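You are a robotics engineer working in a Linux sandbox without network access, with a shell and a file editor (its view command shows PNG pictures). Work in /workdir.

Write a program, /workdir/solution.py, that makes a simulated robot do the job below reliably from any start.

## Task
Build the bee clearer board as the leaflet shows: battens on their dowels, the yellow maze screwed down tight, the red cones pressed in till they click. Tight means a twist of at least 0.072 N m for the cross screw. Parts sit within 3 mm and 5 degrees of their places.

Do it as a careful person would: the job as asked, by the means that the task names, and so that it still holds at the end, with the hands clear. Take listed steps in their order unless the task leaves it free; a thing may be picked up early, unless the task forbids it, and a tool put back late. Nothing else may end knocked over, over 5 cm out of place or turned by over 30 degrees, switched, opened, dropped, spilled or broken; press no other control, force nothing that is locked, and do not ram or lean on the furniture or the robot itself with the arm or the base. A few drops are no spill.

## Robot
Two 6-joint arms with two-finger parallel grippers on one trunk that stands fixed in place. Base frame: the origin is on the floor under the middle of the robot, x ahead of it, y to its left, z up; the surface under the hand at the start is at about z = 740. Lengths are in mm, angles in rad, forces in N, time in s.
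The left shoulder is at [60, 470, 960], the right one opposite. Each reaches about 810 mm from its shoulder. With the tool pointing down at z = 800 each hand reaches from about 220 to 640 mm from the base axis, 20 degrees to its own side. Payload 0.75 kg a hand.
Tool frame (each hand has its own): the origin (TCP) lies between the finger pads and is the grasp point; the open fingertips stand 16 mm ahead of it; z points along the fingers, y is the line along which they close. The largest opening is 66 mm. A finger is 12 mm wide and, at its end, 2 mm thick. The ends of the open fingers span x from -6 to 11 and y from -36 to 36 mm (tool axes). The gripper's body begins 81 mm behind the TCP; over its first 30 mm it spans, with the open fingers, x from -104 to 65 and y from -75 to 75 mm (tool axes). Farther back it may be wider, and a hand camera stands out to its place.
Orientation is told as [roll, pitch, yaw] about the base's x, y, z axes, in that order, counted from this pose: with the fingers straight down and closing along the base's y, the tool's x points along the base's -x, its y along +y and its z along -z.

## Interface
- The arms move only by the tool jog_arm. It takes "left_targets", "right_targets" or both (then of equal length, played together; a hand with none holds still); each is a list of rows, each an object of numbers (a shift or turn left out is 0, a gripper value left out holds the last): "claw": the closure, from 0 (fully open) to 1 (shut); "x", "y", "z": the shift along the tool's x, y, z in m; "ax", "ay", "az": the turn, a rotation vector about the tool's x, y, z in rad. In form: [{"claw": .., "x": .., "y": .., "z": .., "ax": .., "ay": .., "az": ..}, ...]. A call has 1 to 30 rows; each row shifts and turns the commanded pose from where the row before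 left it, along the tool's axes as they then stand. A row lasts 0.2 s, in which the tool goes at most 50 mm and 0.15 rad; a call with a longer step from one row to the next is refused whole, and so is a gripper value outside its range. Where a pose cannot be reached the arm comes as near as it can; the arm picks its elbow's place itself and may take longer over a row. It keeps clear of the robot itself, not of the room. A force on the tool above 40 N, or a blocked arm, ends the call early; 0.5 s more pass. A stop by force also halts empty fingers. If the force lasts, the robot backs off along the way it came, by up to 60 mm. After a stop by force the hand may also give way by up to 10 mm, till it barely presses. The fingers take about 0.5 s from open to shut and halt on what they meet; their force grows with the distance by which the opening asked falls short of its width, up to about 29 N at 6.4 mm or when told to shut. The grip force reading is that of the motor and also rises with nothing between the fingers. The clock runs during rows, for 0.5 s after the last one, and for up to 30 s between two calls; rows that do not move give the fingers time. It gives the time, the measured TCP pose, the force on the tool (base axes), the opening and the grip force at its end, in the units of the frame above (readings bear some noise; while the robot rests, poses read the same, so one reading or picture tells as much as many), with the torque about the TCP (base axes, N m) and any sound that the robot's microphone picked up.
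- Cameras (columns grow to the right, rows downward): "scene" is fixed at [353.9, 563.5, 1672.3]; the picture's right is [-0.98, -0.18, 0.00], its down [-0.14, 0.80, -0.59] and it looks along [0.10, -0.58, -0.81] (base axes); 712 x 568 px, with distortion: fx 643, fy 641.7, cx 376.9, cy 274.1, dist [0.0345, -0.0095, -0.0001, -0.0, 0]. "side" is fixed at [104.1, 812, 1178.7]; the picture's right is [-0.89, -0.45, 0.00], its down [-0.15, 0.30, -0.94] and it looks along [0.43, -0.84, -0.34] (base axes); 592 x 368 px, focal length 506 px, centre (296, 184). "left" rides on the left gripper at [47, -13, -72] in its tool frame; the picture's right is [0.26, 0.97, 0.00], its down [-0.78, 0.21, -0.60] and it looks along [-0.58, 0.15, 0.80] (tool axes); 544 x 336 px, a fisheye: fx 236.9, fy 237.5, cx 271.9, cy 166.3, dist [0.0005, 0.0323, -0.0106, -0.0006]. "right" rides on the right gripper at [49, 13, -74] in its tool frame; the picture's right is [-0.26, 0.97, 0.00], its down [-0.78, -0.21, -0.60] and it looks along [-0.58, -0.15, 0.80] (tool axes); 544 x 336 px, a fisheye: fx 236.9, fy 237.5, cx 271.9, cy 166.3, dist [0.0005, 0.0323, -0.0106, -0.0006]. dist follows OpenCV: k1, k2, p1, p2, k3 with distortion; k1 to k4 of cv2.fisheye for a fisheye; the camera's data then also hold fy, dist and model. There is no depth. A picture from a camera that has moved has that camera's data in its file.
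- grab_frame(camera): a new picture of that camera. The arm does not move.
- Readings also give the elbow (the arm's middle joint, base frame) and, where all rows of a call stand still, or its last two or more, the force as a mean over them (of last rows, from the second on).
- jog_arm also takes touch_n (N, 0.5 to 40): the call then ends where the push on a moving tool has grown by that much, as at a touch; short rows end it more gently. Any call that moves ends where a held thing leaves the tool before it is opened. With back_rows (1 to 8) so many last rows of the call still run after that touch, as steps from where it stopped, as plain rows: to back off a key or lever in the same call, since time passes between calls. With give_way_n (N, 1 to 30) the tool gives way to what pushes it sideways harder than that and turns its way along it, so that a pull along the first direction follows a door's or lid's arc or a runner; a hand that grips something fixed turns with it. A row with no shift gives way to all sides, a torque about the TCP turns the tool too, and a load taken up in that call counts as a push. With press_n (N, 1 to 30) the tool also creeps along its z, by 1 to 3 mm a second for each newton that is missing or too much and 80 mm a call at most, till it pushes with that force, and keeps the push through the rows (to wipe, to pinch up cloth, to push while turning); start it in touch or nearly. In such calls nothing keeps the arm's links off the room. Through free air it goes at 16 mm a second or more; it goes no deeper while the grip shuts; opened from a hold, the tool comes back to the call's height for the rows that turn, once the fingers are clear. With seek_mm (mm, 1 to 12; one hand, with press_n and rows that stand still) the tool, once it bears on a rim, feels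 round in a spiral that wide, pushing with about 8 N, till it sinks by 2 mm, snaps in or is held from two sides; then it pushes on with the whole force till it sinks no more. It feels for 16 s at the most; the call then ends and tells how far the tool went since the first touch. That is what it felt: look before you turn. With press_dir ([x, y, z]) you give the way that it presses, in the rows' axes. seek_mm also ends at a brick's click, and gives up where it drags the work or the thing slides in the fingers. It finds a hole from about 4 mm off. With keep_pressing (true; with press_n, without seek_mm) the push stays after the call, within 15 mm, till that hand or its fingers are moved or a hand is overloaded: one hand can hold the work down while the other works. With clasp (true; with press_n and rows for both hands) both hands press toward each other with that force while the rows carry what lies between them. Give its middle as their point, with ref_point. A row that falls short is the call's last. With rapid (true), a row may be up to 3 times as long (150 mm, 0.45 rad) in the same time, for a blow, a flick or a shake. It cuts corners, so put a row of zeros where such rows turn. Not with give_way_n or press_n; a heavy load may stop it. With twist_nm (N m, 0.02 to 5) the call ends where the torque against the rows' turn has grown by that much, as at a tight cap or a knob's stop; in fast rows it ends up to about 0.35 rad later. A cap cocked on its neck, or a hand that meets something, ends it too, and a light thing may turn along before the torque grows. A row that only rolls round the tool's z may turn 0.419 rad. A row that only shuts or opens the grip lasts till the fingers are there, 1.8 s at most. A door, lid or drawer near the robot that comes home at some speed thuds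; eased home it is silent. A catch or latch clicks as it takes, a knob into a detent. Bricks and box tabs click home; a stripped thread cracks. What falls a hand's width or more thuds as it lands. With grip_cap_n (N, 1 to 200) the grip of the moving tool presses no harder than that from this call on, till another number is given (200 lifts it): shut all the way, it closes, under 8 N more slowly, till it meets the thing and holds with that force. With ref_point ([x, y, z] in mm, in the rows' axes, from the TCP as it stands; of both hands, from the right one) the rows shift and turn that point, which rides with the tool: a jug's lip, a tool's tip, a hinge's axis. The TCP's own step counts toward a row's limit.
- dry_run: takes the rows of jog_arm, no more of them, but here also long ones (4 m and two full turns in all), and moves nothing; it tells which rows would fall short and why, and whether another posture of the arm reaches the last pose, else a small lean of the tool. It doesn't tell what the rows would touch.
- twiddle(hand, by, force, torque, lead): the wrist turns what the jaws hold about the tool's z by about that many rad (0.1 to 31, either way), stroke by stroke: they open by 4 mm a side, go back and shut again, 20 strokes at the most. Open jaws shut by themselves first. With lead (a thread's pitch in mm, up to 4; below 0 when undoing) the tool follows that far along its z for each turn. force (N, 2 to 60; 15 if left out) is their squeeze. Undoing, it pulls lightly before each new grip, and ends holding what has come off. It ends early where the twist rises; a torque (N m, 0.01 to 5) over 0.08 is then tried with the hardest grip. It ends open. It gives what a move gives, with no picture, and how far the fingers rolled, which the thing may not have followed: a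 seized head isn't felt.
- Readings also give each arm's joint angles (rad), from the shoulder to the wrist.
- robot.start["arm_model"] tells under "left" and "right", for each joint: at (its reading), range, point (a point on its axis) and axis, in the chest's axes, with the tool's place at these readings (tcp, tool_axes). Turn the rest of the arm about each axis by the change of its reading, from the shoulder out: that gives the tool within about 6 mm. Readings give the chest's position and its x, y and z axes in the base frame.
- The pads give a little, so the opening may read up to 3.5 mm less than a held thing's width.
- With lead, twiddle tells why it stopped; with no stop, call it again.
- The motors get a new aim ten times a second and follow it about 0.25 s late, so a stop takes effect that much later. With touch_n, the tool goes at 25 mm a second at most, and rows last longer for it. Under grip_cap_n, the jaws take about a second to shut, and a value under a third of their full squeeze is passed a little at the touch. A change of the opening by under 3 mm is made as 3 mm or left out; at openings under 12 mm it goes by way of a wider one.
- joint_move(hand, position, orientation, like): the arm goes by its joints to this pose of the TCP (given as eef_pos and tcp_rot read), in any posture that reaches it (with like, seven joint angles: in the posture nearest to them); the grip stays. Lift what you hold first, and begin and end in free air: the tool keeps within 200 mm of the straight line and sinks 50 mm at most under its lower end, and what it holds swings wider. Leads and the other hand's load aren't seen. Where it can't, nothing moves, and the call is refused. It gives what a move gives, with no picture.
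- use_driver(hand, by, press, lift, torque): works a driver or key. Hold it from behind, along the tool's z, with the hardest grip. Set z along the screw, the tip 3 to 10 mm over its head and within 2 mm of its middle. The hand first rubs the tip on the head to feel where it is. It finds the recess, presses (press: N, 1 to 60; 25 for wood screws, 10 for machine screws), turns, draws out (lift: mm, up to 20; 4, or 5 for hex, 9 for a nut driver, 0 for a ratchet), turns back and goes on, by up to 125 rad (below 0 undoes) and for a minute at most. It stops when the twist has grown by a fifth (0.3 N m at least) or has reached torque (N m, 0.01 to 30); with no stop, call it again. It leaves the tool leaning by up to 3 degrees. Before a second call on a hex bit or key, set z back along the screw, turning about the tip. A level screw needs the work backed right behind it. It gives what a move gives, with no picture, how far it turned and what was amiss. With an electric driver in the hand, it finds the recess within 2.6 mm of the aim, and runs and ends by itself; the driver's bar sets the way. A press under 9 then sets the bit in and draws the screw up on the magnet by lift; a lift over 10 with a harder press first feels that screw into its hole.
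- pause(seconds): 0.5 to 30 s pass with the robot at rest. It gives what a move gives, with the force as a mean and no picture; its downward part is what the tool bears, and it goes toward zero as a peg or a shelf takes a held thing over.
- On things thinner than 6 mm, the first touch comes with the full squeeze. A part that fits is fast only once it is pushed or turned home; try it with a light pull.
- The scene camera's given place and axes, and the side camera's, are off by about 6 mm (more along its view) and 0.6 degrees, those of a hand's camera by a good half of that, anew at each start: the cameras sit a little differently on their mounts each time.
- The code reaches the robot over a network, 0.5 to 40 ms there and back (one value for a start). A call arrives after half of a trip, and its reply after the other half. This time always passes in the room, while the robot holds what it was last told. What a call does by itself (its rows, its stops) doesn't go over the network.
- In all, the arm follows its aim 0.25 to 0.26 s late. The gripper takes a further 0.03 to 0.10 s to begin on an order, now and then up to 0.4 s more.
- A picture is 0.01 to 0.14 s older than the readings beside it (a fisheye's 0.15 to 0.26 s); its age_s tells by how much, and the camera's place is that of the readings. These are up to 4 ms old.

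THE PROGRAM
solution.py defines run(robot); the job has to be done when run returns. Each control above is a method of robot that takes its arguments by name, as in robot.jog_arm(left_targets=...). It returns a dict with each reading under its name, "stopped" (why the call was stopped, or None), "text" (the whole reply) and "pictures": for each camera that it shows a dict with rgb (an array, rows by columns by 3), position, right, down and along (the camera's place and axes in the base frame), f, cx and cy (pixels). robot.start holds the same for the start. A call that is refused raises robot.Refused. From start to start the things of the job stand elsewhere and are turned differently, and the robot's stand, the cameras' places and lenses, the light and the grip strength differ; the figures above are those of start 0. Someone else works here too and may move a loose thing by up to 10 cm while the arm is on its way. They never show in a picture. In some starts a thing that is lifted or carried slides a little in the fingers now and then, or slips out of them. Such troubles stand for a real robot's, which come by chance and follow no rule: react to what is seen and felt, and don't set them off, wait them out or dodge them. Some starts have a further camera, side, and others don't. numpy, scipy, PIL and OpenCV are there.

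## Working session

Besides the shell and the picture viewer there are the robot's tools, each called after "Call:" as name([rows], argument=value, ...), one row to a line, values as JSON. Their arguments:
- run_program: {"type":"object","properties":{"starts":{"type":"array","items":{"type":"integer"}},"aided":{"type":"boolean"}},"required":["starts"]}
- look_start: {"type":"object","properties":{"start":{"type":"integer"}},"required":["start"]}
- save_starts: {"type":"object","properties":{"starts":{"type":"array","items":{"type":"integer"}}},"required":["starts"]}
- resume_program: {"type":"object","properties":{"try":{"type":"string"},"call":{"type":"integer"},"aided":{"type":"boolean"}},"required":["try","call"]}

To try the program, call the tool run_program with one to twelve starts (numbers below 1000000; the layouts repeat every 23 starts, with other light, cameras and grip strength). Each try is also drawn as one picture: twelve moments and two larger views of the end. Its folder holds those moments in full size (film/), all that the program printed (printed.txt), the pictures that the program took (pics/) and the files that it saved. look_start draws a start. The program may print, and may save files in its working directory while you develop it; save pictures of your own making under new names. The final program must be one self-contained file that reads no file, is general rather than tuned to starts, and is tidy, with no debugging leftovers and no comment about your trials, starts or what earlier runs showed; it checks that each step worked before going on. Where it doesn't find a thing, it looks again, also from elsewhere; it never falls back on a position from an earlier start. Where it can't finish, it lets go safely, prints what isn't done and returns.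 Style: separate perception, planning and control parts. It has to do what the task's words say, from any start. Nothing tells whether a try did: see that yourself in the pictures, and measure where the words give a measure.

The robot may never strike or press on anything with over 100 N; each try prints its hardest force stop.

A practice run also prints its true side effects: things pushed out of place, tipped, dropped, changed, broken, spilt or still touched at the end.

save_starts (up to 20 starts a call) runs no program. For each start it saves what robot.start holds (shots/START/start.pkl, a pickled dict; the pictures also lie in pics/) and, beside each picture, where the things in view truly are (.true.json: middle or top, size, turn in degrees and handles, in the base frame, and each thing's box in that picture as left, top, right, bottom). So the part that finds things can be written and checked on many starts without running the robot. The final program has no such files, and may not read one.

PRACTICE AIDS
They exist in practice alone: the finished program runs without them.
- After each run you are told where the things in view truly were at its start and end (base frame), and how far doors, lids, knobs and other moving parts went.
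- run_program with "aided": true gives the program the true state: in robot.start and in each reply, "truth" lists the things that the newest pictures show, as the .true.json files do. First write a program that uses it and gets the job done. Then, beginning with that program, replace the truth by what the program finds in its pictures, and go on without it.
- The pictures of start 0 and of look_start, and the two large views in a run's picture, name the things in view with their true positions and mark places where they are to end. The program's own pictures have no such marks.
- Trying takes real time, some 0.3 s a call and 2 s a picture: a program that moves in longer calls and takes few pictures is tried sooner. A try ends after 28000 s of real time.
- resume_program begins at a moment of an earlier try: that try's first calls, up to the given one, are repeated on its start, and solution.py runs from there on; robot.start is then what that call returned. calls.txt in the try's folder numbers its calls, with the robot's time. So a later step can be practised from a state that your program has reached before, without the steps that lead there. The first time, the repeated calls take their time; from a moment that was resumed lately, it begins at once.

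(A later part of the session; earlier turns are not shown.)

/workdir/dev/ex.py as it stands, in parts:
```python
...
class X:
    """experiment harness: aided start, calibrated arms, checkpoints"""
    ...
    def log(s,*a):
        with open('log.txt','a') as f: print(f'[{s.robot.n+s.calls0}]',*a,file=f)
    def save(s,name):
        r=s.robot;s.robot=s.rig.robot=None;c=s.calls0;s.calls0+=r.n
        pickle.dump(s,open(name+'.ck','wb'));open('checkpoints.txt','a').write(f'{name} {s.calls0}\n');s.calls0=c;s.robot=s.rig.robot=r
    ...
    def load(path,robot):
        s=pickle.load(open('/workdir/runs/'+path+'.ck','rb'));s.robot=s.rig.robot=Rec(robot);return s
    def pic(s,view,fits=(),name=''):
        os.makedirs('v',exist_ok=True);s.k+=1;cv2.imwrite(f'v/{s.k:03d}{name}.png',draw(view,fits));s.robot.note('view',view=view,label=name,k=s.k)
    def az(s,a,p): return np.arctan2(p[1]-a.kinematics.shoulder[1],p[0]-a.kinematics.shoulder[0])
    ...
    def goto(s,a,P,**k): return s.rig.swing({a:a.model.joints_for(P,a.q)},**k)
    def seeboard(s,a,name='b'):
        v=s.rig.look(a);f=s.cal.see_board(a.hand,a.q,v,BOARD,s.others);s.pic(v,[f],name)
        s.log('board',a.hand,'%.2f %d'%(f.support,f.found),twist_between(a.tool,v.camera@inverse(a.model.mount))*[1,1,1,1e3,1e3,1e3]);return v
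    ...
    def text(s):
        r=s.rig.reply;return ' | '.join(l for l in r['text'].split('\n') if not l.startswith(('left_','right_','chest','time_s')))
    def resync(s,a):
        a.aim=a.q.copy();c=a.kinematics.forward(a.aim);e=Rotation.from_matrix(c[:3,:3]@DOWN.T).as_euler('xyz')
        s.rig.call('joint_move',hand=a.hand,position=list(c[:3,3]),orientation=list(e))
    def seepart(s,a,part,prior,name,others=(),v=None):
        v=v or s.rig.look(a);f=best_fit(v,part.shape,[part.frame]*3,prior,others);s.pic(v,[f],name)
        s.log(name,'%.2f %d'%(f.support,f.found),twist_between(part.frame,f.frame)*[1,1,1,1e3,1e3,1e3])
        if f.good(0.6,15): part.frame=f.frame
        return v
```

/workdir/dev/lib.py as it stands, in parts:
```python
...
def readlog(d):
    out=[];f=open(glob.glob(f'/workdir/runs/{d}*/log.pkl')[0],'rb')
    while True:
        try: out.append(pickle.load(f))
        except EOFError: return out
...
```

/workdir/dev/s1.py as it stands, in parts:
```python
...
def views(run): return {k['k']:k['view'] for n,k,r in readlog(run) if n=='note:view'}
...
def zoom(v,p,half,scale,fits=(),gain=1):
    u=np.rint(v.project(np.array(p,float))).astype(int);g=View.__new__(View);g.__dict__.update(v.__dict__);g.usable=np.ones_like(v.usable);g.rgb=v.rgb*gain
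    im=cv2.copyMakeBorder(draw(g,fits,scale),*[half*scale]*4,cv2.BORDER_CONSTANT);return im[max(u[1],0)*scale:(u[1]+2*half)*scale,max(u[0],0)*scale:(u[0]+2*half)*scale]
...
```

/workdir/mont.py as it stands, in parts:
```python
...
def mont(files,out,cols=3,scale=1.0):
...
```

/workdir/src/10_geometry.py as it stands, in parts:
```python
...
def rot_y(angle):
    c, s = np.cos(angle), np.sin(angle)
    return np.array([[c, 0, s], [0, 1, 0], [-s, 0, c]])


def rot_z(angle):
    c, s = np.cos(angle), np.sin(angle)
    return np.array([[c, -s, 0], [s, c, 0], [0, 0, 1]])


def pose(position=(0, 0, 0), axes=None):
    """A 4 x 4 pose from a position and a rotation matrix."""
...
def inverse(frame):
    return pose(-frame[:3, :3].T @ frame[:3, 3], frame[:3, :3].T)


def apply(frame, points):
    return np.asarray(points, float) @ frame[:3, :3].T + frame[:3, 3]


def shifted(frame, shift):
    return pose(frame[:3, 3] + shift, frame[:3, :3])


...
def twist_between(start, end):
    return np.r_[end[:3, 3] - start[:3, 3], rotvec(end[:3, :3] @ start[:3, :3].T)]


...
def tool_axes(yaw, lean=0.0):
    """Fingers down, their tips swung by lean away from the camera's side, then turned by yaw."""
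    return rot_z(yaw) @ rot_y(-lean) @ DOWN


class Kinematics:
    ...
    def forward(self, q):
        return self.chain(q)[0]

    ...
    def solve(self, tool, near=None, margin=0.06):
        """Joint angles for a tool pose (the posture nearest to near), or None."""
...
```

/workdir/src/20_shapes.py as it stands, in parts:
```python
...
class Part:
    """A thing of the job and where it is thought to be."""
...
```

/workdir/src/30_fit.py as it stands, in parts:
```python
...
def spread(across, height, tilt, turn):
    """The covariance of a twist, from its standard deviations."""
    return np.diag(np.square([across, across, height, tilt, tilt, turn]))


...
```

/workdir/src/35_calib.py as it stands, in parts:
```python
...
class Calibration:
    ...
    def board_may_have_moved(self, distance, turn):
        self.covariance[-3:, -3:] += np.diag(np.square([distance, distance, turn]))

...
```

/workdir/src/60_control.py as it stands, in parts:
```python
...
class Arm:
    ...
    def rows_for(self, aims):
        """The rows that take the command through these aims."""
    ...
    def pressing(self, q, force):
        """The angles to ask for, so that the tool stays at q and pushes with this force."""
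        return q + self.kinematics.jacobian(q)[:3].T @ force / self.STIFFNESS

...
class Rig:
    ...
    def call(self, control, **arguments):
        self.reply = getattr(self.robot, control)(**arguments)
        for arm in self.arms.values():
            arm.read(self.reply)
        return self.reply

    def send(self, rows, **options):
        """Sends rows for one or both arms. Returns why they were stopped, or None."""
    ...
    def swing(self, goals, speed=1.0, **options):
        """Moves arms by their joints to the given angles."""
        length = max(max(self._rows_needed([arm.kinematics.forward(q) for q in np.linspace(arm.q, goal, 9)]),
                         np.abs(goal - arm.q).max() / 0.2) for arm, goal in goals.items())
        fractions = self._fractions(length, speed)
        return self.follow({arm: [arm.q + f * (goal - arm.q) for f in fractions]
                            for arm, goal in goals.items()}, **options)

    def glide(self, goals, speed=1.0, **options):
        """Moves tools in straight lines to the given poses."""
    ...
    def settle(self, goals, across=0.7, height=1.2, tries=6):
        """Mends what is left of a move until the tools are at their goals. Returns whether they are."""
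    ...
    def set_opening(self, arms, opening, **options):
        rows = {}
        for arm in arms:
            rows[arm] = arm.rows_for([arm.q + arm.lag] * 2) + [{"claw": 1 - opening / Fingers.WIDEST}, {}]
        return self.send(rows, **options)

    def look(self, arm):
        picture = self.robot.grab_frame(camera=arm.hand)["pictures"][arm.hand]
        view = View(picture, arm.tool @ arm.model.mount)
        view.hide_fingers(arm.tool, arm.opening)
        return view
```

```bash
cd /workdir && cat runs/012_start0/log.txt runs/012_start0/checkpoints.txt
```

```text
[171] board right 1.00 112 [ 0.06  0.05  0.15 -0.18 -0.74 -0.16]
[171] screw 0.90 25 [  0.43   0.49   0.07  42.02 -29.62  -0.06]
[171] tip [ 4.95  0.13 30.89] [-0.16 -0.02 -0.99]
[171] maze 0.79 59 [-0.88 -0.58  0.15  0.36 -1.02  1.17]
[176] settle 3 [ 0.2 -0.2  0. ] h 3.3 peck [-0.6 -1.5 -2.7] [-0.7 -0.9  0.3] [-0. 12.  0. -2.  1. -1.]
[187] settle 7 [-0.3  0.1  0. ] h 3.6 peck [ 0.6 -0.5 -1. ] [-1.1 -0.7  0.6] [ 1. 10.  0. -9. -4.  0.]
[191] settle 1 [-0.1 -0.4  0. ] h 3.1 peck [ 0.1 -1.4 -1. ] [-2.7 -1.1  2. ] [-0.  9. -0. -5.  0.  2.]
[197] settle 3 [-0.1 -0.1  0. ] h 4.3 peck [-0.8 -0.5 -2.6] [-1.9 -1.5  0.9] [ 0. 16. -3.  0.  3.  0.]
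[202] board right 1.00 117 [-0.01  0.02 -0.11  0.44 -0.19 -0.07]
[202] screw 0.92 25 [-0.01 -0.05 -0.    3.39 -6.54 -0.  ]
[202] tip [ 4.86  0.09 30.91] [-0.16 -0.02 -0.99]
[202] maze 0.83 61 [-0.09 -0.72 -0.09  0.81 -1.36 -7.58]
[207] settle 3 [-0.2  0.2  0. ] h 2.8 peck [ 0.1 -0.4 -1.4] [-0.7 -1.4  1.8] [ 0.  9. -0. -4. -2.  1.]
[211] settle 1 [ 0.2 -0.1  0. ] h 3.4 peck [ 0.5 -0.7 -1.5] [-0.9 -1.2  2. ] [-0. 10.  0. -4. -3.  0.]
[215] settle 1 [0.4 0.1 0. ] h 3.1 peck [ 0.8 -0.4 -1.7] [0.  0.1 2.1] [-0. 10. -0. -4. -4. -0.]
[220] settle 2 [0.1 0.3 0. ] h 2.5 peck [-0.4 -0.5 -1.8] [-0.7 -0.2  1.8] [ 0.  9.  0. -3.  0.  1.]
[224] board right 1.00 116 [ 0.01 -0.06  0.02  0.18 -0.15 -0.03]
[224] screw 0.92 25 [ 0.03 -0.09  0.    3.06  2.13  0.  ]
[224] tip [ 4.88  0.05 30.9 ] [-0.16 -0.02 -0.99]
[224] maze 0.76 51 [-0.04  0.23 -0.17  0.05 -0.41  0.21]
[236] settle 9 [-0.7 -0.4  0. ] h 2.6 peck [ 1.8  0.4 -0.3] [-2.1 -2.1  1.8] [ 0.  7.  0.  5. -2. -1.]
[249] settle 9 [-0.2  0.4  0. ] h 4.4 peck [-0.8 -0.9 -2.8] [-1.3 -0.9  1.5] [-0. 15.  0. -4. -1.  1.]
[263] settle 9 [-0.5  0.9  0. ] h 0.7 peck [-0.3 -0.7 -2.1] [-1.2 -1.4  0.5] [-0.  6.  1. -5.  3.  0.]
[265] down [ 0.66  0.04 -4.07] [ 0.5 -0.7  0.7]
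[266] down [ 0.42 -0.28 -7.54] [0.6 0.1 1.9]
in 267
```

```bash
cd /workdir && cat > solution.py <<'EOF'
import sys;sys.path.insert(0,'/workdir/dev')
from ex import *
def run(robot):
    x=X.load('012_start0/in',robot);rig=x.rig;a=x.R;maze=x.maze
    rig.set_opening([a],18);x.log(x.text());rig.glide({a:shifted(a.tool,(0,0,20))})
    screw=Part(SCREW,maze.frame@pose((-70,0,16)));yaw=x.az(a,screw.frame[:3,3])
    def G(h): return pose(screw.frame[:3,3]+(0,0,16+h),tool_axes(yaw))
    def see():
        x.cal.board_may_have_moved(1,0.004);x.others=[maze];v=x.seeboard(a);x.seepart(a,maze,spread(1,0.3,0.002,0.01),'maze',[screw],v=v)
        screw.frame=maze.frame@pose((-70,0,screw.frame[2,3]-749));x.seepart(a,screw,spread(0.3,2,0.01,0.001),'screw',v=v);x.log('z',screw.frame[2,3]-maze.frame[2,3]-10)
    rig.glide({a:G(15)});see();x.save('standing')
    for k in range(3):
        rig.glide({a:G(7)});rig.settle({a:G(7)});rig.glide({a:G(0.3)});x.log(rig.settle({a:G(0.3)},0.6,0.8),twist_between(a.tool,G(0.3)));x.pic(rig.look(a),(),'before')
        t=rig.reply['time_s'];r=rig.call('twiddle',hand='right',by=25,force=15,torque=0.1,lead=0.8);x.log(x.text(),r['time_s']-t,a.opening,twist_between(a.tool,G(0.3)),r['right_ft_torque'],[k for k in r if not k.startswith(('left','right'))])
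        x.pic(rig.look(a),(),'after');a.aim=a.q.copy()
        rig.glide({a:shifted(a.tool,(0,0,15))});x.resync(a);rig.glide({a:G(15)});see();x.save('tw%d'%k)
EOF
```

```text
(no output)
```

Call:
resume_program(try="012_start0", call=267, aided=true)

```text
start 0: the program ran to its end; ended at 486 s after 51 calls; force stops 0; side effects: none; picture: runs/013_start0/film.png
truly, at the start (base frame, mm): clearer board middle [553.0, -135.0, 753.0], turned -91.0 degrees; long batten middle [347.0, -143.0, 749.0], turned -86.0 degrees; short batten middle [579.0, 189.0, 749.0], turned -12.0 degrees; long batten middle [403.0, -122.0, 749.0], turned -91.0 degrees; short batten middle [654.0, 297.0, 749.0], turned -173.0 degrees; escape maze middle [557.0, -446.0, 745.0], turned -1.0 degrees; escape cone middle [334.0, 197.0, 752.0], turned 156.0 degrees; escape cone middle [451.0, 293.0, 752.0], turned 133.0 degrees; escape cone middle [408.0, -451.0, 752.0], turned -42.0 degrees; escape cone middle [350.0, -530.0, 752.0], turned -74.0 degrees; stubby screwdriver middle [524.0, -548.0, 756.0], turned 31.0 degrees
truly, at the end (base frame, mm): clearer board middle [463.0, -133.0, 753.0], turned -92.0 degrees; long batten middle [323.0, -143.0, 749.0], turned -92.0 degrees; short batten middle [579.0, 189.0, 749.0], turned -12.0 degrees; long batten middle [344.0, -121.0, 749.0], turned -92.0 degrees; short batten middle [654.0, 297.0, 749.0], turned -173.0 degrees; escape maze middle [463.0, -133.0, 754.0], turned 88.0 degrees; escape cone middle [334.0, 197.0, 752.0], turned 156.0 degrees; escape cone middle [451.0, 293.0, 752.0], turned 133.0 degrees; escape cone middle [408.0, -451.0, 752.0], turned -42.0 degrees; escape cone middle [350.0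, -530.0, 752.0], turned -74.0 degrees; cross screw middle [461.0, -203.0, 756.0], turned 96.0 degrees; cross screw middle [667.0, -502.0, 754.0], turned -90.0 degrees; roof board middle [505.0, 685.0, 845.0], turned -30.0 degrees; nest board middle [505.0, 685.0, 829.0], turned -30.0 degrees; nest board middle [505.0, 685.0, 814.0], turned -30.0 degrees; scrap tray middle [545.0, 450.0, 751.0], turned -90.0 degrees
```

```bash
cd /workdir && cat runs/013_start0/log.txt runs/013_start0/checkpoints.txt
```

```text
[268] right joints allow a turn about the tool's z of: [2.967, -2.967]
[271] board right 1.00 127 [ 0.07  0.05 -0.09  0.46 -0.17  0.09]
[271] maze 0.78 43 [-0.25 -0.36  0.01  0.26 -0.18  0.73]
[271] screw 0.48 18 [ 0.05 -0.29 -0.73  1.14  0.44  0.  ]
[271] z 5.810589370748744
[281] True [-0.59 -0.01 -0.15 -0.   -0.    0.  ]
[283] fingers rolled: 8.657 | strokes: 8 66.19999999999999 34.8 [ 1.23  1.24  5.46 -0.    0.01 -0.62] [0.04, -0.04, 0.02] ['stopped', 'text', 'time_s', 'chest position', 'chest axes', 'fingers rolled', 'strokes', 'truth', 'pictures']
[288] board right 1.00 124 [-0.02 -0.01  0.02  1.15  0.39  0.48]
[288] maze 0.81 48 [ 0.08 -0.07 -0.    0.24 -0.26  1.26]
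[288] screw 0.45 17 [-0.   -0.03 -1.08  0.35  0.29 -0.  ]
[288] z 5.535286174155544
[296] True [ 0.35 -0.07 -0.46 -0.   -0.    0.  ]
[298] fingers rolled: 5.131 | strokes: 4 | stopped: the twist at the wrist rose to the torque asked for 27.80000000000001 15.0 [ 3.01 -1.03  5.36  0.   -0.    2.  ] [-0.03, 0.08, -0.07] ['stopped', 'text', 'time_s', 'chest position', 'chest axes', 'fingers rolled', 'strokes', 'truth', 'pictures']
[303] board right 1.00 119 [ 0.31 -0.18 -0.03 -0.04 -0.07  0.72]
[303] maze 0.71 38 [-2.53  1.63 -0.1   0.4  -0.19 -5.16]
[303] screw 0.53 14 [-0.29  0.52 -1.73 -1.84 -0.63  0.  ]
[303] z 5.228916824272915
[311] False [ 0.72  0.7   0.09  0.   -0.01  0.  ]
[313] fingers rolled: 0.541 | strokes: 2 | stopped: the twist at the wrist rose to the torque asked for 12.600000000000023 14.7 [-0.46  0.53  1.19  0.    0.   -0.48] [-0.02, 0.05, -0.04] ['stopped', 'text', 'time_s', 'chest position', 'chest axes', 'fingers rolled', 'strokes', 'truth', 'pictures']
[318] board right 1.00 131 [-0.08  0.02  0.07  0.73  0.24  0.04]
[318] maze 0.76 38 [ 0.7  -0.2   0.04  0.15 -0.24  2.89]
[318] screw 0.44 16 [-0.23  0.26 -2.13 -0.54 -0.13  0.  ]
[318] z 4.811044529074138
standing 271
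tw0 288
tw1 303
tw2 318
```

```bash
cd /workdir && python - <<'EOF'
import sys;sys.path.insert(0,'dev')
from s1 import *
V=views('013_start0');ks=sorted(V);print(ks);ims=[]
for k in ks:
    if k in (ks[1],ks[2],ks[6],ks[7],ks[11],ks[12],ks[16],ks[17],ks[0],ks[5],ks[10],ks[15]) and k not in (ks[2],ks[7],ks[12],ks[17]): continue
    v=V[k];ims.append(zoom(v,(463,-204,763),34,5,(),1.5))
mont(ims,'v/a.png',5,1)
EOF
```

```text
[74, 75, 76, 77, 78, 79, 80, 81, 82, 83, 84, 85, 86, 87, 88, 89, 90, 91]
```

View /workdir/v/a.png

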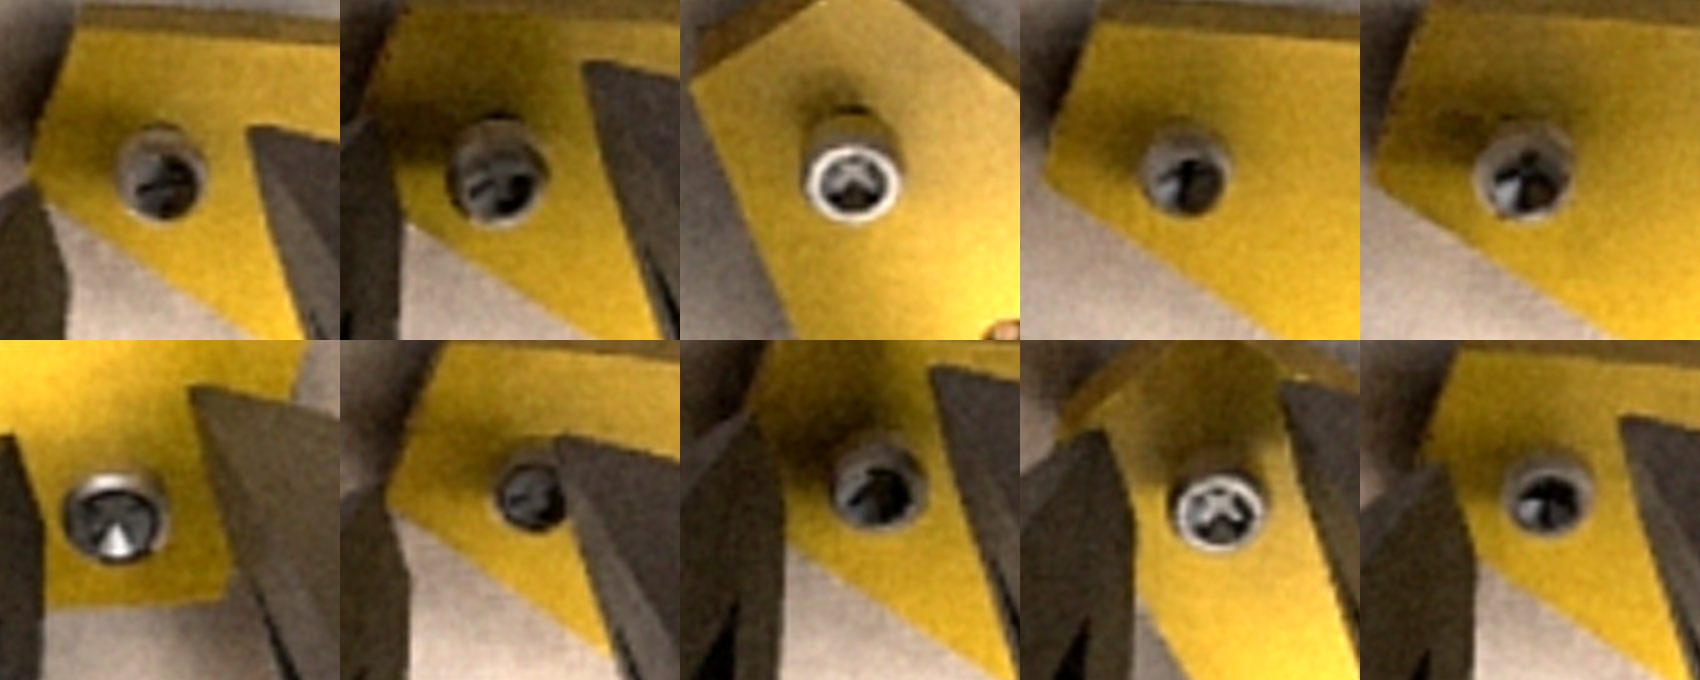

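```bash
cd /workdir && cat > solution.py <<'EOF'
import sys;sys.path.insert(0,'/workdir/dev')
from ex import *
def run(robot):
    x=X.load('013_start0/standing',robot);rig=x.rig;a=x.R;maze=x.maze
    screw=Part(SCREW,maze.frame@pose((-70,0,15)));az=x.az(a,screw.frame[:3,3])
    def G(h,yaw): return pose(apply(maze.frame,(-70,0,10+16+h)),tool_axes(yaw))
    def see():
        x.cal.board_may_have_moved(1,0.004);x.others=[maze];v=x.seeboard(a);x.seepart(a,maze,spread(1,0.3,0.002,0.01),'maze',[screw],v=v)
    def roll(by,**k):
        n=int(np.ceil(abs(by)/0.4));rig.send({a:a.rows_for([a.aim+np.eye(6)[5]*by*(i+1)/n for i in range(n)]+[a.aim+np.eye(6)[5]*by])},**k)
    def tq(): return '%.2f lag %.1f'%(rig.reply['right_ft_torque'][2],1e3*(a.aim-a.q)[5])
    rig.glide({a:G(20,az)});roll(-2.5-a.q[5]);h=5.0
    for k in range(13):
        y=az+2.5
        if k%3==0: rig.glide({a:G(h+8,y)});see();rig.settle({a:G(h+8,y)})
        P=G(max(h,0.8),y);rig.glide({a:P});ok=rig.settle({a:P},0.6,0.7);x.pic(rig.look(a),(),'s%d'%k);e=twist_between(a.tool,P)[:3]
        rig.set_opening([a],0,grip_cap_n=15 if k<10 else (20 if k<11 else 200));w=a.opening;f=rig.reply['right_gripper_force']
        out=[]
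        for j in range(4 if k>6 else 1): roll(5/(4 if k>6 else 1));out.append(tq())
        x.log(k,ok,e.round(1),w,f,out,a.opening,twist_between(a.tool,P)[:3].round(1),x.text()[60:])
        rig.set_opening([a],18);roll(-5);x.log('   back',tq(),twist_between(a.tool,P)[:3].round(1));h-=0.64
        if k==6: x.save('seven')
    rig.glide({a:G(20,az+2.5)});see();x.save('tight')
EOF
```

```text
(no output)
```

Call:
resume_program(try="013_start0", call=271, aided=true)

```text
start 0: the program ran to its end; ended at 560 s after 166 calls; force stops 0; side effects: none; picture: runs/014_start0/film.png
truly, at the start (base frame, mm): clearer board middle [553.0, -135.0, 753.0], turned -91.0 degrees; long batten middle [347.0, -143.0, 749.0], turned -86.0 degrees; short batten middle [579.0, 189.0, 749.0], turned -12.0 degrees; long batten middle [403.0, -122.0, 749.0], turned -91.0 degrees; short batten middle [654.0, 297.0, 749.0], turned -173.0 degrees; escape maze middle [557.0, -446.0, 745.0], turned -1.0 degrees; escape cone middle [334.0, 197.0, 752.0], turned 156.0 degrees; escape cone middle [451.0, 293.0, 752.0], turned 133.0 degrees; escape cone middle [408.0, -451.0, 752.0], turned -42.0 degrees; escape cone middle [350.0, -530.0, 752.0], turned -74.0 degrees; stubby screwdriver middle [524.0, -548.0, 756.0], turned 31.0 degrees
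truly, at the end (base frame, mm): clearer board middle [478.0, -124.0, 753.0], turned -90.0 degrees; long batten middle [323.0, -143.0, 749.0], turned -92.0 degrees; short batten middle [579.0, 189.0, 749.0], turned -12.0 degrees; long batten middle [344.0, -121.0, 749.0], turned -92.0 degrees; short batten middle [654.0, 297.0, 749.0], turned -173.0 degrees; escape maze middle [479.0, -124.0, 754.0], turned 90.0 degrees; escape cone middle [334.0, 197.0, 752.0], turned 156.0 degrees; escape cone middle [451.0, 293.0, 752.0], turned 133.0 degrees; escape cone middle [408.0, -451.0, 752.0], turned -42.0 degrees; escape cone middle [350.0, -530.0, 752.0], turned -74.0 degrees; cross screw middle [478.0, -194.0, 753.0], turned -63.0 degrees; roof board middle [505.0, 685.0, 845.0], turned -30.0 degrees; nest board middle [505.0, 685.0, 829.0], turned -30.0 degrees; nest board middle [505.0, 685.0, 814.0], turned -30.0 degrees; scrap tray middle [545.0, 450.0, 751.0], turned -90.0 degrees; moldy nest board middle [505.0, 685.0, 799.0], turned -30.0 degrees
```

```bash
cd /workdir && cat runs/014_start0/log.txt runs/014_start0/checkpoints.txt; python - <<'EOF'
import sys;sys.path.insert(0,'dev')
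from s1 import *
ims=[]
for n,k,r in readlog('014_start0'):
    if n=='note:view' and k['label'][0]=='s':
        v=k['view'];x=pickle.load(open('runs/014_start0/tight.ck','rb'));ims.append(zoom(v,apply(v.camera@inverse(x.R.model.mount),(0,0,14)),25,5,(),1.5))
mont(ims,'v/a.png',7,1)
EOF
```

```text
[275] board right 1.00 107 [ 0.07 -0.04  0.31  2.07 -1.1  -0.28]
[275] maze 0.92 98 [-0.88  0.48  0.06  0.95  0.03  1.16]
[281] 0 True [-0.1  0.5  0.2] 8.1 18.7 ['0.07 lag -3.3'] 8.1 [-0.4  1.   0.4] 411]
[283]    back -0.10 lag -18.2 [-1.2  0.4 -0.6]
[287] 1 True [-0.1 -0.1  0.5] 8.1 18.8 ['0.10 lag -2.4'] 8.1 [0.5 0.7 0.8] 411]
[289]    back -0.05 lag -17.7 [-0.3  0.  -0. ]
[294] 2 True [-0.1 -0.2  0.5] 8.1 18.6 ['0.04 lag -3.1'] 8.1 [ 0.5 -0.2  1. ] 411]
[296]    back -0.06 lag -9.2 [ 1.6 -1.   0.7]
[298] board right 0.99 99 [ 0.09 -0.03 -0.3   1.2  -0.51  0.4 ]
[298] maze 0.93 97 [-0.71  0.46  0.05  0.24  0.33 -4.32]
[311] 3 False [ 0.1  0.1 -1.2] 7.7 18.4 ['0.06 lag 1.5'] 7.7 [ 0.8  1.5 -0.5] 411]
[313]    back -0.07 lag -19.0 [ 0.8  1.8 -0.6]
[318] 4 True [-0.4 -0.   0.2] 7.9 19.3 ['0.07 lag -2.9'] 8.1 [-0.   0.1  0.7] 585]
[320]    back -0.06 lag -14.9 [-0.9 -1.   0.7]
[324] 5 True [ 0.  -0.1 -0. ] 8.1 18.6 ['0.04 lag -7.3'] 8.1 [0.6 0.3 0.8] 411]
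[326]    back -0.05 lag -13.9 [1.  0.4 1.2]
[328] board right 1.00 96 [ 0.09 -0.01 -0.18  0.25 -0.36  0.48]
[328] maze 0.91 96 [-0.65 -0.31 -0.02  0.15 -0.06 -3.96]
[344] 6 False [-0.5  1.   0.5] 8.1 18.2 ['0.13 lag -0.5'] 8.1 [-1.2  0.3  0.3] 585]
[346]    back -0.03 lag -15.0 [-2.3 -0.9 -0.1]
[356] 7 True [ 0.4 -0.   0.1] 7.9 18.4 ['0.05 lag -5.1', '0.08 lag 6.4', '0.12 lag 2.5', '0.10 lag 6.4'] 8.1 [1.  1.2 0.2] 411]
[358]    back -0.08 lag -10.5 [ 0.7  0.9 -0.2]
[371] 8 False [-0.5 -0.8  0.2] 7.7 17.9 ['0.10 lag -8.2', '0.02 lag -3.3', '0.06 lag 0.8', '0.07 lag 1.1'] 0.0 [-0.2  3.7 -0.4] 411]
[373]    back -0.04 lag -12.3 [-3.3  7.7 -0.7]
[375] board right 0.34 32 [ 0.  0.  0.  0.  0. -0.]
[375] maze 0.08 7 [-0.6  -0.63 -0.08 -0.16 -0.05  7.07]
[392] 9 False [ 1.2  1.2 -1.1] 0.1 0.0 ['0.02 lag 2.7', '0.08 lag 4.9', '0.10 lag 7.8', '0.09 lag 5.7'] 0.1 [ 0.3  0.6 -1.9] 411]
[394]    back -0.08 lag -12.8 [ 0.5  0.4 -2.1]
[407] 10 False [-0.1  0.  -1.4] 0.0 7.1 ['0.06 lag 2.1', '0.03 lag 1.7', '0.05 lag 1.2', '0.05 lag 0.7'] 0.0 [-1.1 -0.1 -1.9] 411]
[409]    back -0.06 lag -8.4 [-2.4  1.3 -2. ]
[420] 11 True [-0.2 -0.   0.4] 0.0 22.3 ['0.05 lag 5.0', '0.03 lag 7.0', '0.06 lag 3.6', '0.03 lag 7.5'] 0.0 [1.2 1.3 0.2] 411]
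[422]    back -0.08 lag -12.6 [1.2 1.3 0.1]
[424] board right 0.60 52 [ 0.  0.  0.  0. -0. -0.]
[424] maze 0.08 7 [-2.46 -0.65 -0.09 -0.51 -0.1  -5.7 ]
[433] 12 True [-0.1  0.6 -0.5] 0.0 22.6 ['0.05 lag 9.3', '0.03 lag 2.0', '0.04 lag 11.2', '0.00 lag 8.3'] 0.0 [-0.5  0.7 -0.8] 411]
[435]    back -0.03 lag -4.8 [ 0.1  0.2 -1.2]
[437] board right 0.54 54 [ 0. -0.  0. -0.  0. -0.]
[437] maze 0.13 13 [-2.83 -0.32  0.09  0.1  -0.11  0.19]
seven 346
tight 437
```

View /workdir/v/a.png

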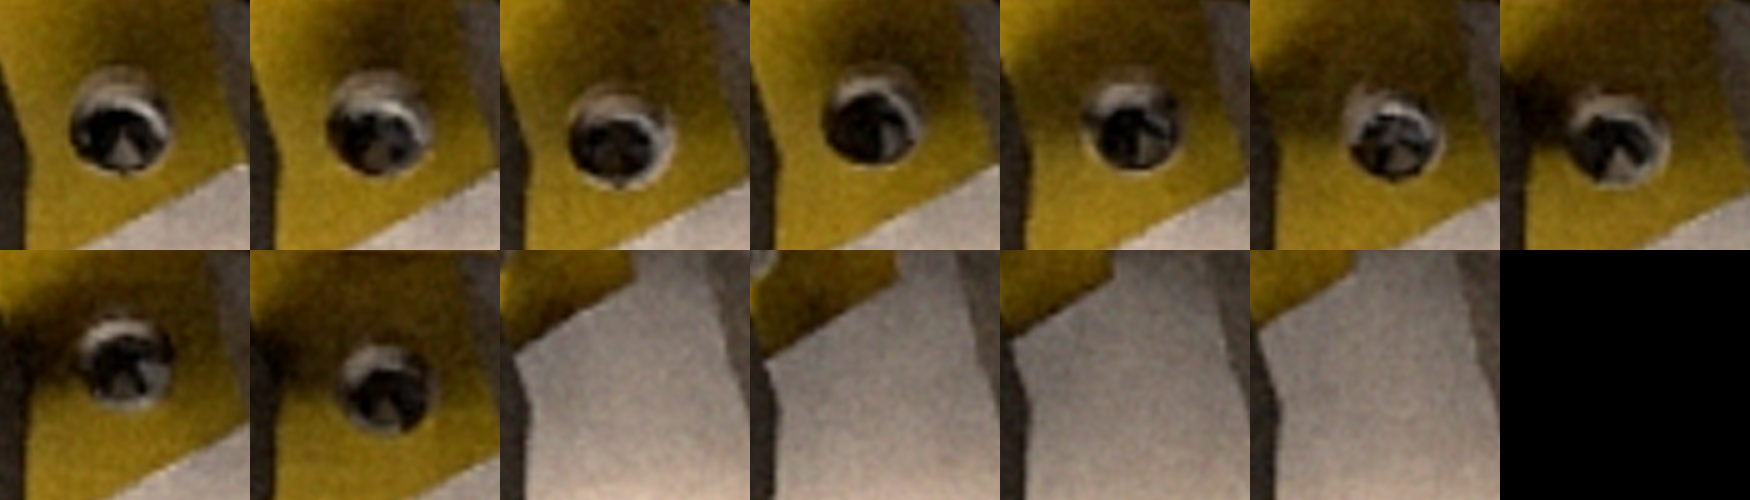

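```bash
cd /workdir
cat > solution.py <<'EOF'
import sys;sys.path.insert(0,'/workdir/dev')
from ex import *
def run(robot):
    x=X.load('014_start0/seven',robot);rig=x.rig;a=x.R;maze=x.maze
    screw=Part(SCREW,maze.frame@pose((-70,0,10)));az=x.az(a,screw.frame[:3,3]);E=2.0
    def G(h,yaw): return pose(apply(maze.frame,(-70,0,10+16+h)),tool_axes(yaw))@pose((-E,0,0))
    def see():
        x.cal.board_may_have_moved(2,0.006);x.others=[maze];v=x.seeboard(a);x.seepart(a,maze,spread(2,0.3,0.002,0.01),'maze',[screw],v=v)
    def turn(by,n=2):
        c=a.kinematics.forward(a.aim)@pose((E,0,0));aims=[a.kinematics.solve(c@pose(axes=rot_z(by*(i+1)/n))@pose((-E,0,0)),a.aim) for i in range(n)]
        rig.send({a:a.rows_for(aims)});return rig.reply['right_ft_torque'][2],1e3*(a.aim-a.q)[5]
    def yaw():
        r=x.robot.grab_frame(camera='right');return [(t['centre'],t['yaw']) for t in r.get('truth',[]) if 'screw' in t['name'] and t['centre'][0]<600 and t['name']!='stubby screwdriver']
    rig.glide({a:shifted(a.tool,(0,0,10))});x.goto(a,G(10,az+0.5))
    for k,cap in enumerate((200,200,200,200,None,200,None,200)):
        rig.glide({a:G(9,az+0.5)});see();y0=yaw();P=G(0.5,az+0.5);rig.glide({a:P});ok=rig.settle({a:P},0.7,0.7)
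        if cap: rig.set_opening([a],0,grip_cap_n=cap)
        w=a.opening;f=rig.reply['right_gripper_force']
        T=np.array([turn(0.12,1) for j in range(10)])
        x.log(k,y0,w,f,T[:,0],'mean %.3f lag %.1f'%tuple(T[2:].mean(0)),a.opening,twist_between(a.tool,G(0.5,az-0.7))[:3].round(1),x.text()[60:])
        rig.set_opening([a],18);rig.glide({a:shifted(a.tool,(0,0,8))})
    x.log(yaw());x.save('tight')
EOF
```

```text
(no output)
```

Call:
resume_program(try="014_start0", call=346, aided=true)

```text
start 0: the program ran to its end; ended at 608 s after 168 calls; force stops 0; side effects: none; picture: runs/015_start0/film.png
truly, at the start (base frame, mm): clearer board middle [553.0, -135.0, 753.0], turned -91.0 degrees; long batten middle [347.0, -143.0, 749.0], turned -86.0 degrees; short batten middle [579.0, 189.0, 749.0], turned -12.0 degrees; long batten middle [403.0, -122.0, 749.0], turned -91.0 degrees; short batten middle [654.0, 297.0, 749.0], turned -173.0 degrees; escape maze middle [557.0, -446.0, 745.0], turned -1.0 degrees; escape cone middle [334.0, 197.0, 752.0], turned 156.0 degrees; escape cone middle [451.0, 293.0, 752.0], turned 133.0 degrees; escape cone middle [408.0, -451.0, 752.0], turned -42.0 degrees; escape cone middle [350.0, -530.0, 752.0], turned -74.0 degrees; stubby screwdriver middle [524.0, -548.0, 756.0], turned 31.0 degrees
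truly, at the end (base frame, mm): clearer board middle [463.0, -136.0, 753.0], turned -92.0 degrees; long batten middle [324.0, -143.0, 749.0], turned -92.0 degrees; short batten middle [579.0, 189.0, 749.0], turned -12.0 degrees; long batten middle [345.0, -121.0, 749.0], turned -92.0 degrees; short batten middle [654.0, 297.0, 749.0], turned -173.0 degrees; escape maze middle [463.0, -137.0, 754.0], turned 87.0 degrees; escape cone middle [334.0, 197.0, 752.0], turned 156.0 degrees; escape cone middle [451.0, 293.0, 752.0], turned 133.0 degrees; escape cone middle [408.0, -451.0, 752.0], turned -42.0 degrees; escape cone middle [350.0, -530.0, 752.0], turned -74.0 degrees; cross screw middle [460.0, -206.0, 753.0], turned -75.0 degrees; roof board middle [505.0, 685.0, 845.0], turned -30.0 degrees; nest board middle [505.0, 685.0, 829.0], turned -30.0 degrees; nest board middle [505.0, 685.0, 814.0], turned -30.0 degrees; scrap tray middle [545.0, 450.0, 751.0], turned -90.0 degrees; moldy nest board middle [505.0, 685.0, 799.0], turned -30.0 degrees
```

```bash
cd /workdir && grep -v "board\|maze" runs/015_start0/log.txt; cat runs/015_start0/checkpoints.txt
```

```text
[367] 0 [([461.0, -205.0, 753.0], 110.0)] 7.9 29.0 [0.   0.02 0.01 0.06 0.04 0.05 0.01 0.05 0.09 0.03] mean 0.042 lag -0.9 7.9 [ 0.4 -0.2 -0.3] 665]
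[390] 1 [([461.0, -205.0, 753.0], 42.0)] 7.4 28.8 [0.04 0.12 0.09 0.08 0.04 0.02 0.08 0.04 0.01 0.07] mean 0.054 lag 2.1 7.4 [ 0.8  0.1 -1.4] 665]
[413] 2 [([461.0, -205.0, 753.0], -28.0)] 7.8 28.5 [0.07 0.04 0.07 0.09 0.1  0.13 0.09 0.11 0.1  0.1 ] mean 0.099 lag -3.2 7.5 [ 0.3  0.1 -2. ] 665]
[436] 3 [([461.0, -205.0, 753.0], -67.0)] 7.4 29.4 [0.07 0.06 0.13 0.13 0.1  0.07 0.14 0.13 0.05 0.12] mean 0.109 lag -2.1 7.4 [ 0.6 -0.  -1.1] 665]
[458] 4 [([461.0, -205.0, 753.0], -71.0)] 18.5 0.0 [ 0.03  0.01  0.06  0.07 -0.02  0.08  0.1   0.01  0.02  0.03] mean 0.044 lag -7.0 18.5 [ 1.1 -0.6 -2. ] 665]
[475] 5 [([461.0, -205.0, 753.0], -71.0)] 7.5 29.1 [0.11 0.09 0.16 0.14 0.17 0.12 0.09 0.1  0.13 0.1 ] mean 0.126 lag -5.8 7.4 [-1.   0.4 -1. ] 665]
[493] 6 [([461.0, -206.0, 753.0], -73.0)] 18.5 0.0 [ 0.09  0.08  0.06  0.01  0.09  0.03 -0.01  0.02  0.02  0.01] mean 0.029 lag -12.0 18.5 [-0.7 -2.1 -1.1] 665]
[511] 7 [([461.0, -206.0, 753.0], -73.0)] 7.9 29.5 [0.09 0.14 0.15 0.17 0.11 0.1  0.1  0.08 0.07 0.13] mean 0.114 lag -8.9 7.4 [ 0.7  0.4 -0.9] 665]
[514] [([460.0, -206.0, 753.0], -75.0)]
tight 514
```

```bash
cd /workdir && cat > solution.py <<'EOF'
import sys;sys.path.insert(0,'/workdir/dev')
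from ex import *
def run(robot):
    x=X.load('015_start0/tight',robot);rig=x.rig;a=x.R;maze=x.maze
    screw=Part(SCREW,maze.frame@pose((-70,0,10)));az=x.az(a,screw.frame[:3,3]);E=2.0
    def G(h,yaw): return pose(apply(maze.frame,(-70,0,10+16+h)),tool_axes(yaw))@pose((-E,0,0))
    def see():
        x.cal.board_may_have_moved(2,0.006);x.others=[maze];v=x.seeboard(a);x.seepart(a,maze,spread(2,0.3,0.002,0.01),'maze',[screw],v=v)
    def turn(by,n=2,**k):
        c=a.kinematics.forward(a.aim)@pose((E,0,0));aims=[a.kinematics.solve(c@pose(axes=rot_z(by*(i+1)/n))@pose((-E,0,0)),a.aim) for i in range(n)]
        q=a.q[5];s=rig.send({a:a.rows_for(aims)},**k);return round(a.q[5]-q,2),rig.reply['right_ft_torque'][2],bool(s)
    for k,(cap,tw) in enumerate(((None,0.04),(200,0.06),(200,0.09),(200,0.12),(200,0.16))):
        rig.glide({a:G(9,az+0.5)});x.resync(a);see();P=G(0.8,az+0.5);rig.glide({a:P});ok=rig.settle({a:P},0.7,0.7)
        if cap: rig.set_opening([a],0,grip_cap_n=cap)
        x.log(cap,tw,[turn(0.4,5,twist_nm=tw) for j in range(3)],x.text()[60:])
        x.log('  decay',[rig.call('pause',seconds=1)['right_ft_torque'][2] for j in range(4)])
        rig.set_opening([a],18);rig.glide({a:shifted(a.tool,(0,0,8))})
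    rig.glide({a:shifted(a.tool,(0,0,40))});x.resync(a);block=x.block
    def H():
        s=apply(block.frame,BLOCK.SCREWS[0]);A=tool_axes(x.az(a,s),deg(12));return pose(s+2*EZ-A@(2.7,0,13.5),A)
    x.goto(a,shifted(H(),(0,0,40)));rig.glide({a:shifted(H(),(0,0,12))});x.seepart(a,block,spread(1,1,0.004,0.01),'block')
    rig.glide({a:H()});rig.settle({a:H()});rig.set_opening([a],0);q0=a.q;t0=a.tool
    for F in (2,6,10,14,18,22,26,30,34):
        rig.swing({a:a.pressing(q0,(0,0,-F))},free=False);d=twist_between(t0,a.tool)[:3];x.log(F,d,a.force,a.opening,x.text()[:80])
        if d[2]<-5: break
    x.pic(rig.look(a),(),'pushed')
EOF
```

```text
(no output)
```

Call:
resume_program(try="015_start0", call=514, aided=true)

```text
start 0: the program ran to its end; ended at 756 s after 106 calls; force stops 0; side effects: clearer screw is still touched; picture: runs/016_start0/film.png
truly, at the start (base frame, mm): clearer board middle [553.0, -135.0, 753.0], turned -91.0 degrees; long batten middle [347.0, -143.0, 749.0], turned -86.0 degrees; short batten middle [579.0, 189.0, 749.0], turned -12.0 degrees; long batten middle [403.0, -122.0, 749.0], turned -91.0 degrees; short batten middle [654.0, 297.0, 749.0], turned -173.0 degrees; escape maze middle [557.0, -446.0, 745.0], turned -1.0 degrees; escape cone middle [334.0, 197.0, 752.0], turned 156.0 degrees; escape cone middle [451.0, 293.0, 752.0], turned 133.0 degrees; escape cone middle [408.0, -451.0, 752.0], turned -42.0 degrees; escape cone middle [350.0, -530.0, 752.0], turned -74.0 degrees; stubby screwdriver middle [524.0, -548.0, 756.0], turned 31.0 degrees
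truly, at the end (base frame, mm): clearer board middle [467.0, -137.0, 753.0], turned -93.0 degrees; long batten middle [324.0, -143.0, 749.0], turned -92.0 degrees; short batten middle [579.0, 189.0, 749.0], turned -12.0 degrees; long batten middle [345.0, -121.0, 749.0], turned -92.0 degrees; short batten middle [654.0, 297.0, 749.0], turned -173.0 degrees; escape maze middle [467.0, -137.0, 754.0], turned 87.0 degrees; escape cone middle [334.0, 197.0, 752.0], turned 156.0 degrees; escape cone middle [451.0, 293.0, 752.0], turned 133.0 degrees; escape cone middle [408.0, -451.0, 752.0], turned -42.0 degrees; escape cone middle [350.0, -530.0, 752.0], turned -74.0 degrees; cross screw middle [665.0, -502.0, 754.0], turned -89.0 degrees; stubby screwdriver middle [524.0, -548.0, 756.0], turned 31.0 degrees; roof board middle [505.0, 685.0, 845.0], turned -30.0 degrees; nest board middle [505.0, 685.0, 829.0], turned -30.0 degrees; nest board middle [505.0, 685.0, 814.0], turned -30.0 degrees; scrap tray middle [545.0, 450.0, 751.0], turned -90.0 degrees
```

```bash
cd /workdir && grep -v "board\|maze" runs/016_start0/log.txt
```

```text
[527] None 0.04 [(np.float64(0.12), -0.03, True), (np.float64(0.39), 0.03, False), (np.float64(0.4), 0.02, False)] 491]
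[531]   decay [0.03, 0.06, 0.05, 0.04]
[541] 200 0.06 [(np.float64(0.38), 0.12, False), (np.float64(0.4), 0.14, False), (np.float64(0.39), 0.18, False)] 665]
[545]   decay [0.16, 0.12, 0.08, 0.09]
[561] 200 0.09 [(np.float64(0.39), 0.15, False), (np.float64(0.41), 0.09, False), (np.float64(0.39), 0.11, False)] 665]
[565]   decay [0.04, 0.08, 0.07, 0.05]
[577] 200 0.12 [(np.float64(0.38), 0.15, False), (np.float64(0.41), 0.04, False), (np.float64(0.4), 0.1, False)] 665]
[581]   decay [0.06, 0.09, 0.06, 0.08]
[597] 200 0.16 [(np.float64(0.39), 0.17, False), (np.float64(0.4), 0.08, False), (np.float64(0.41), 0.09, False)] 665]
[601]   decay [0.01, 0.02, 0.04, 0.02]
[608] block 0.69 51 [ 0.88  0.53  0.98  0.33  0.58 -1.72]
[612] 2 [-0.74 -0.18 -0.46] [ 2.8 -0.1  5. ] 8.1 right joints allow a turn about the tool's z of: [2.967, -2.967]
[613] 6 [-1.59 -0.3  -0.58] [-1.   0.3  7.6] 8.1 right joints allow a turn about the tool's z of: [2.967, -2.967]
[614] 10 [-1.3  -0.26 -0.93] [ 6.  -0.6 12.7] 8.1 right joints allow a turn about the tool's z of: [2.967, -2.967]
[615] 14 [-3.82 -0.12 -3.21] [ 0.5 -0.1 15. ] 8.2 right joints allow a turn about the tool's z of: [2.967, -2.967]
[616] 18 [-4.56 -0.11 -4.78] [ 5.7 -0.8 15.8] 8.1 right joints allow a turn about the tool's z of: [2.967, -2.967]
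[617] 22 [-4.45 -0.08 -4.68] [11.  -0.3 19.3] 8.1 right joints allow a turn about the tool's z of: [2.967, -2.967]
[618] 26 [-4.65 -0.05 -4.78] [ 6.   0.1 21.7] 8.1 right joints allow a turn about the tool's z of: [2.967, -2.967]
[619] 30 [-4.64 -0.05 -5.01] [10.  -0.2 24.4] 8.1 right joints allow a turn about the tool's z of: [2.967, -2.967]
```

```bash
cd /workdir && cat > solution.py <<'EOF'
import sys;sys.path.insert(0,'/workdir/dev')
from ex import *
def run(robot):
    x=X.load('013_start0/standing',robot);rig=x.rig;a=x.R;maze=x.maze
    az=x.az(a,apply(maze.frame,(-70,0,15)))
    def G(h): return pose(apply(maze.frame,(-70,0,10+16+h)),tool_axes(az))@pose((-2.7,0,0))
    for cap in (200,200,15,None):
        rig.glide({a:G(12)});rig.glide({a:G(5.5)});rig.settle({a:G(5.5)},0.6,0.6)
        if cap: rig.set_opening([a],0,grip_cap_n=cap)
        q0=a.q;t0=a.tool;x.log('cap',cap,rig.reply['right_gripper_force'],a.force)
        for F in ((4,8,12,16,19,22,25,28,31,34,38) if cap else (1,2)):
            rig.swing({a:a.pressing(q0,(0,0,-F))},free=False);d=twist_between(t0,a.tool)[:3];f=a.force;rig.call('pause',seconds=1);x.log(F,d,f,twist_between(t0,a.tool)[2].round(2),a.force,a.opening)
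            if d[2]<-3.5: break
        rig.swing({a:a.q},free=False);rig.set_opening([a],18)
    rig.glide({a:shifted(a.tool,(0,0,40))});block=x.block
    def H():
        s=apply(block.frame,(0,0,3));A=tool_axes(deg(90)-0.0);A=rot_y(-deg(12))@A;return pose(s-A@(2.7,0,16),A)
    rig.set_opening([a],40);x.goto(a,shifted(H(),(0,0,50)));rig.glide({a:shifted(H(),(0,0,25))});x.seepart(a,block,spread(1,1,0.004,0.01),'block')
    def H():
        s=apply(block.frame,(-22,0,4));A=tool_axes(0,deg(12));return pose(s-A@(2.7,0,16),A)
EOF
```

```text
(no output)
```

Call:
resume_program(try="013_start0", call=271, aided=true)

```text
start 0: the program crashed; ended at 372 s after 26 calls; force stops 0; side effects: clearer screw is still touched; picture: runs/017_start0/film.png
truly, at the start (base frame, mm): clearer board middle [553.0, -135.0, 753.0], turned -91.0 degrees; long batten middle [347.0, -143.0, 749.0], turned -86.0 degrees; short batten middle [579.0, 189.0, 749.0], turned -12.0 degrees; long batten middle [403.0, -122.0, 749.0], turned -91.0 degrees; short batten middle [654.0, 297.0, 749.0], turned -173.0 degrees; escape maze middle [557.0, -446.0, 745.0], turned -1.0 degrees; escape cone middle [334.0, 197.0, 752.0], turned 156.0 degrees; escape cone middle [451.0, 293.0, 752.0], turned 133.0 degrees; escape cone middle [408.0, -451.0, 752.0], turned -42.0 degrees; escape cone middle [350.0, -530.0, 752.0], turned -74.0 degrees; stubby screwdriver middle [524.0, -548.0, 756.0], turned 31.0 degrees
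truly, at the end (base frame, mm): clearer board middle [465.0, -135.0, 753.0], turned -92.0 degrees; long batten middle [327.0, -143.0, 749.0], turned -91.0 degrees; short batten middle [579.0, 189.0, 749.0], turned -12.0 degrees; long batten middle [347.0, -121.0, 749.0], turned -91.0 degrees; short batten middle [654.0, 297.0, 749.0], turned -173.0 degrees; escape maze middle [465.0, -135.0, 754.0], turned 88.0 degrees; escape cone middle [334.0, 197.0, 752.0], turned 156.0 degrees; escape cone middle [451.0, 293.0, 752.0], turned 133.0 degrees; escape cone middle [408.0, -451.0, 752.0], turned -42.0 degrees; escape cone middle [350.0, -530.0, 752.0], turned -74.0 degrees; cross screw middle [463.0, -205.0, 758.0], turned -59.0 degrees; cross screw middle [667.0, -502.0, 754.0], turned -90.0 degrees; roof board middle [505.0, 685.0, 845.0], turned -30.0 degrees; nest board middle [505.0, 685.0, 829.0], turned -30.0 degrees; nest board middle [505.0, 685.0, 814.0], turned -30.0 degrees; scrap tray middle [545.0, 450.0, 751.0], turned -90.0 degrees
Traceback (most recent call last):
  File "solution.py", line 14, in run
    rig.swing({a:a.q},free=False);rig.set_opening([a],18)
    ~~~~~~~~~^^^^^^^^^^^^^^^^^^^^
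  File "/workdir/src/60_control.py", line 149, in swing
    return self.follow({arm: [arm.q + f * (goal - arm.q) for f in fractions]
           ~~~~~~~~~~~^^^^^^^^^^^^^^^^^^^^^^^^^^^^^^^^^^^^^^^^^^^^^^^^^^^^^^
  File "/workdir/src/60_control.py", line 127, in follow
    stopped = self.send(rows, **options)
  File "/workdir/src/60_control.py", line 112, in send
    stopped = self.call("jog_arm", **targets, **options)["stopped"]
              ~~~~~~~~~^^^^^^^^^^^^^^^^^^^^^^^^^^^^^^^^^
  File "/workdir/src/60_control.py", line 103, in call
    self.reply = getattr(self.robot, control)(**arguments)
                 ~~~~~~~~~~~~~~~~~~~~~~~~~~~~^^^^^^^^^^^^^
  File "/workdir/dev/lib.py", line 14, in f
    r=getattr(s.r,name)(**k);pickle.dump((name,k,r),s.f);s.f.flush();return r
Refused: row 1 steps farther than a row can; nothing moved
```

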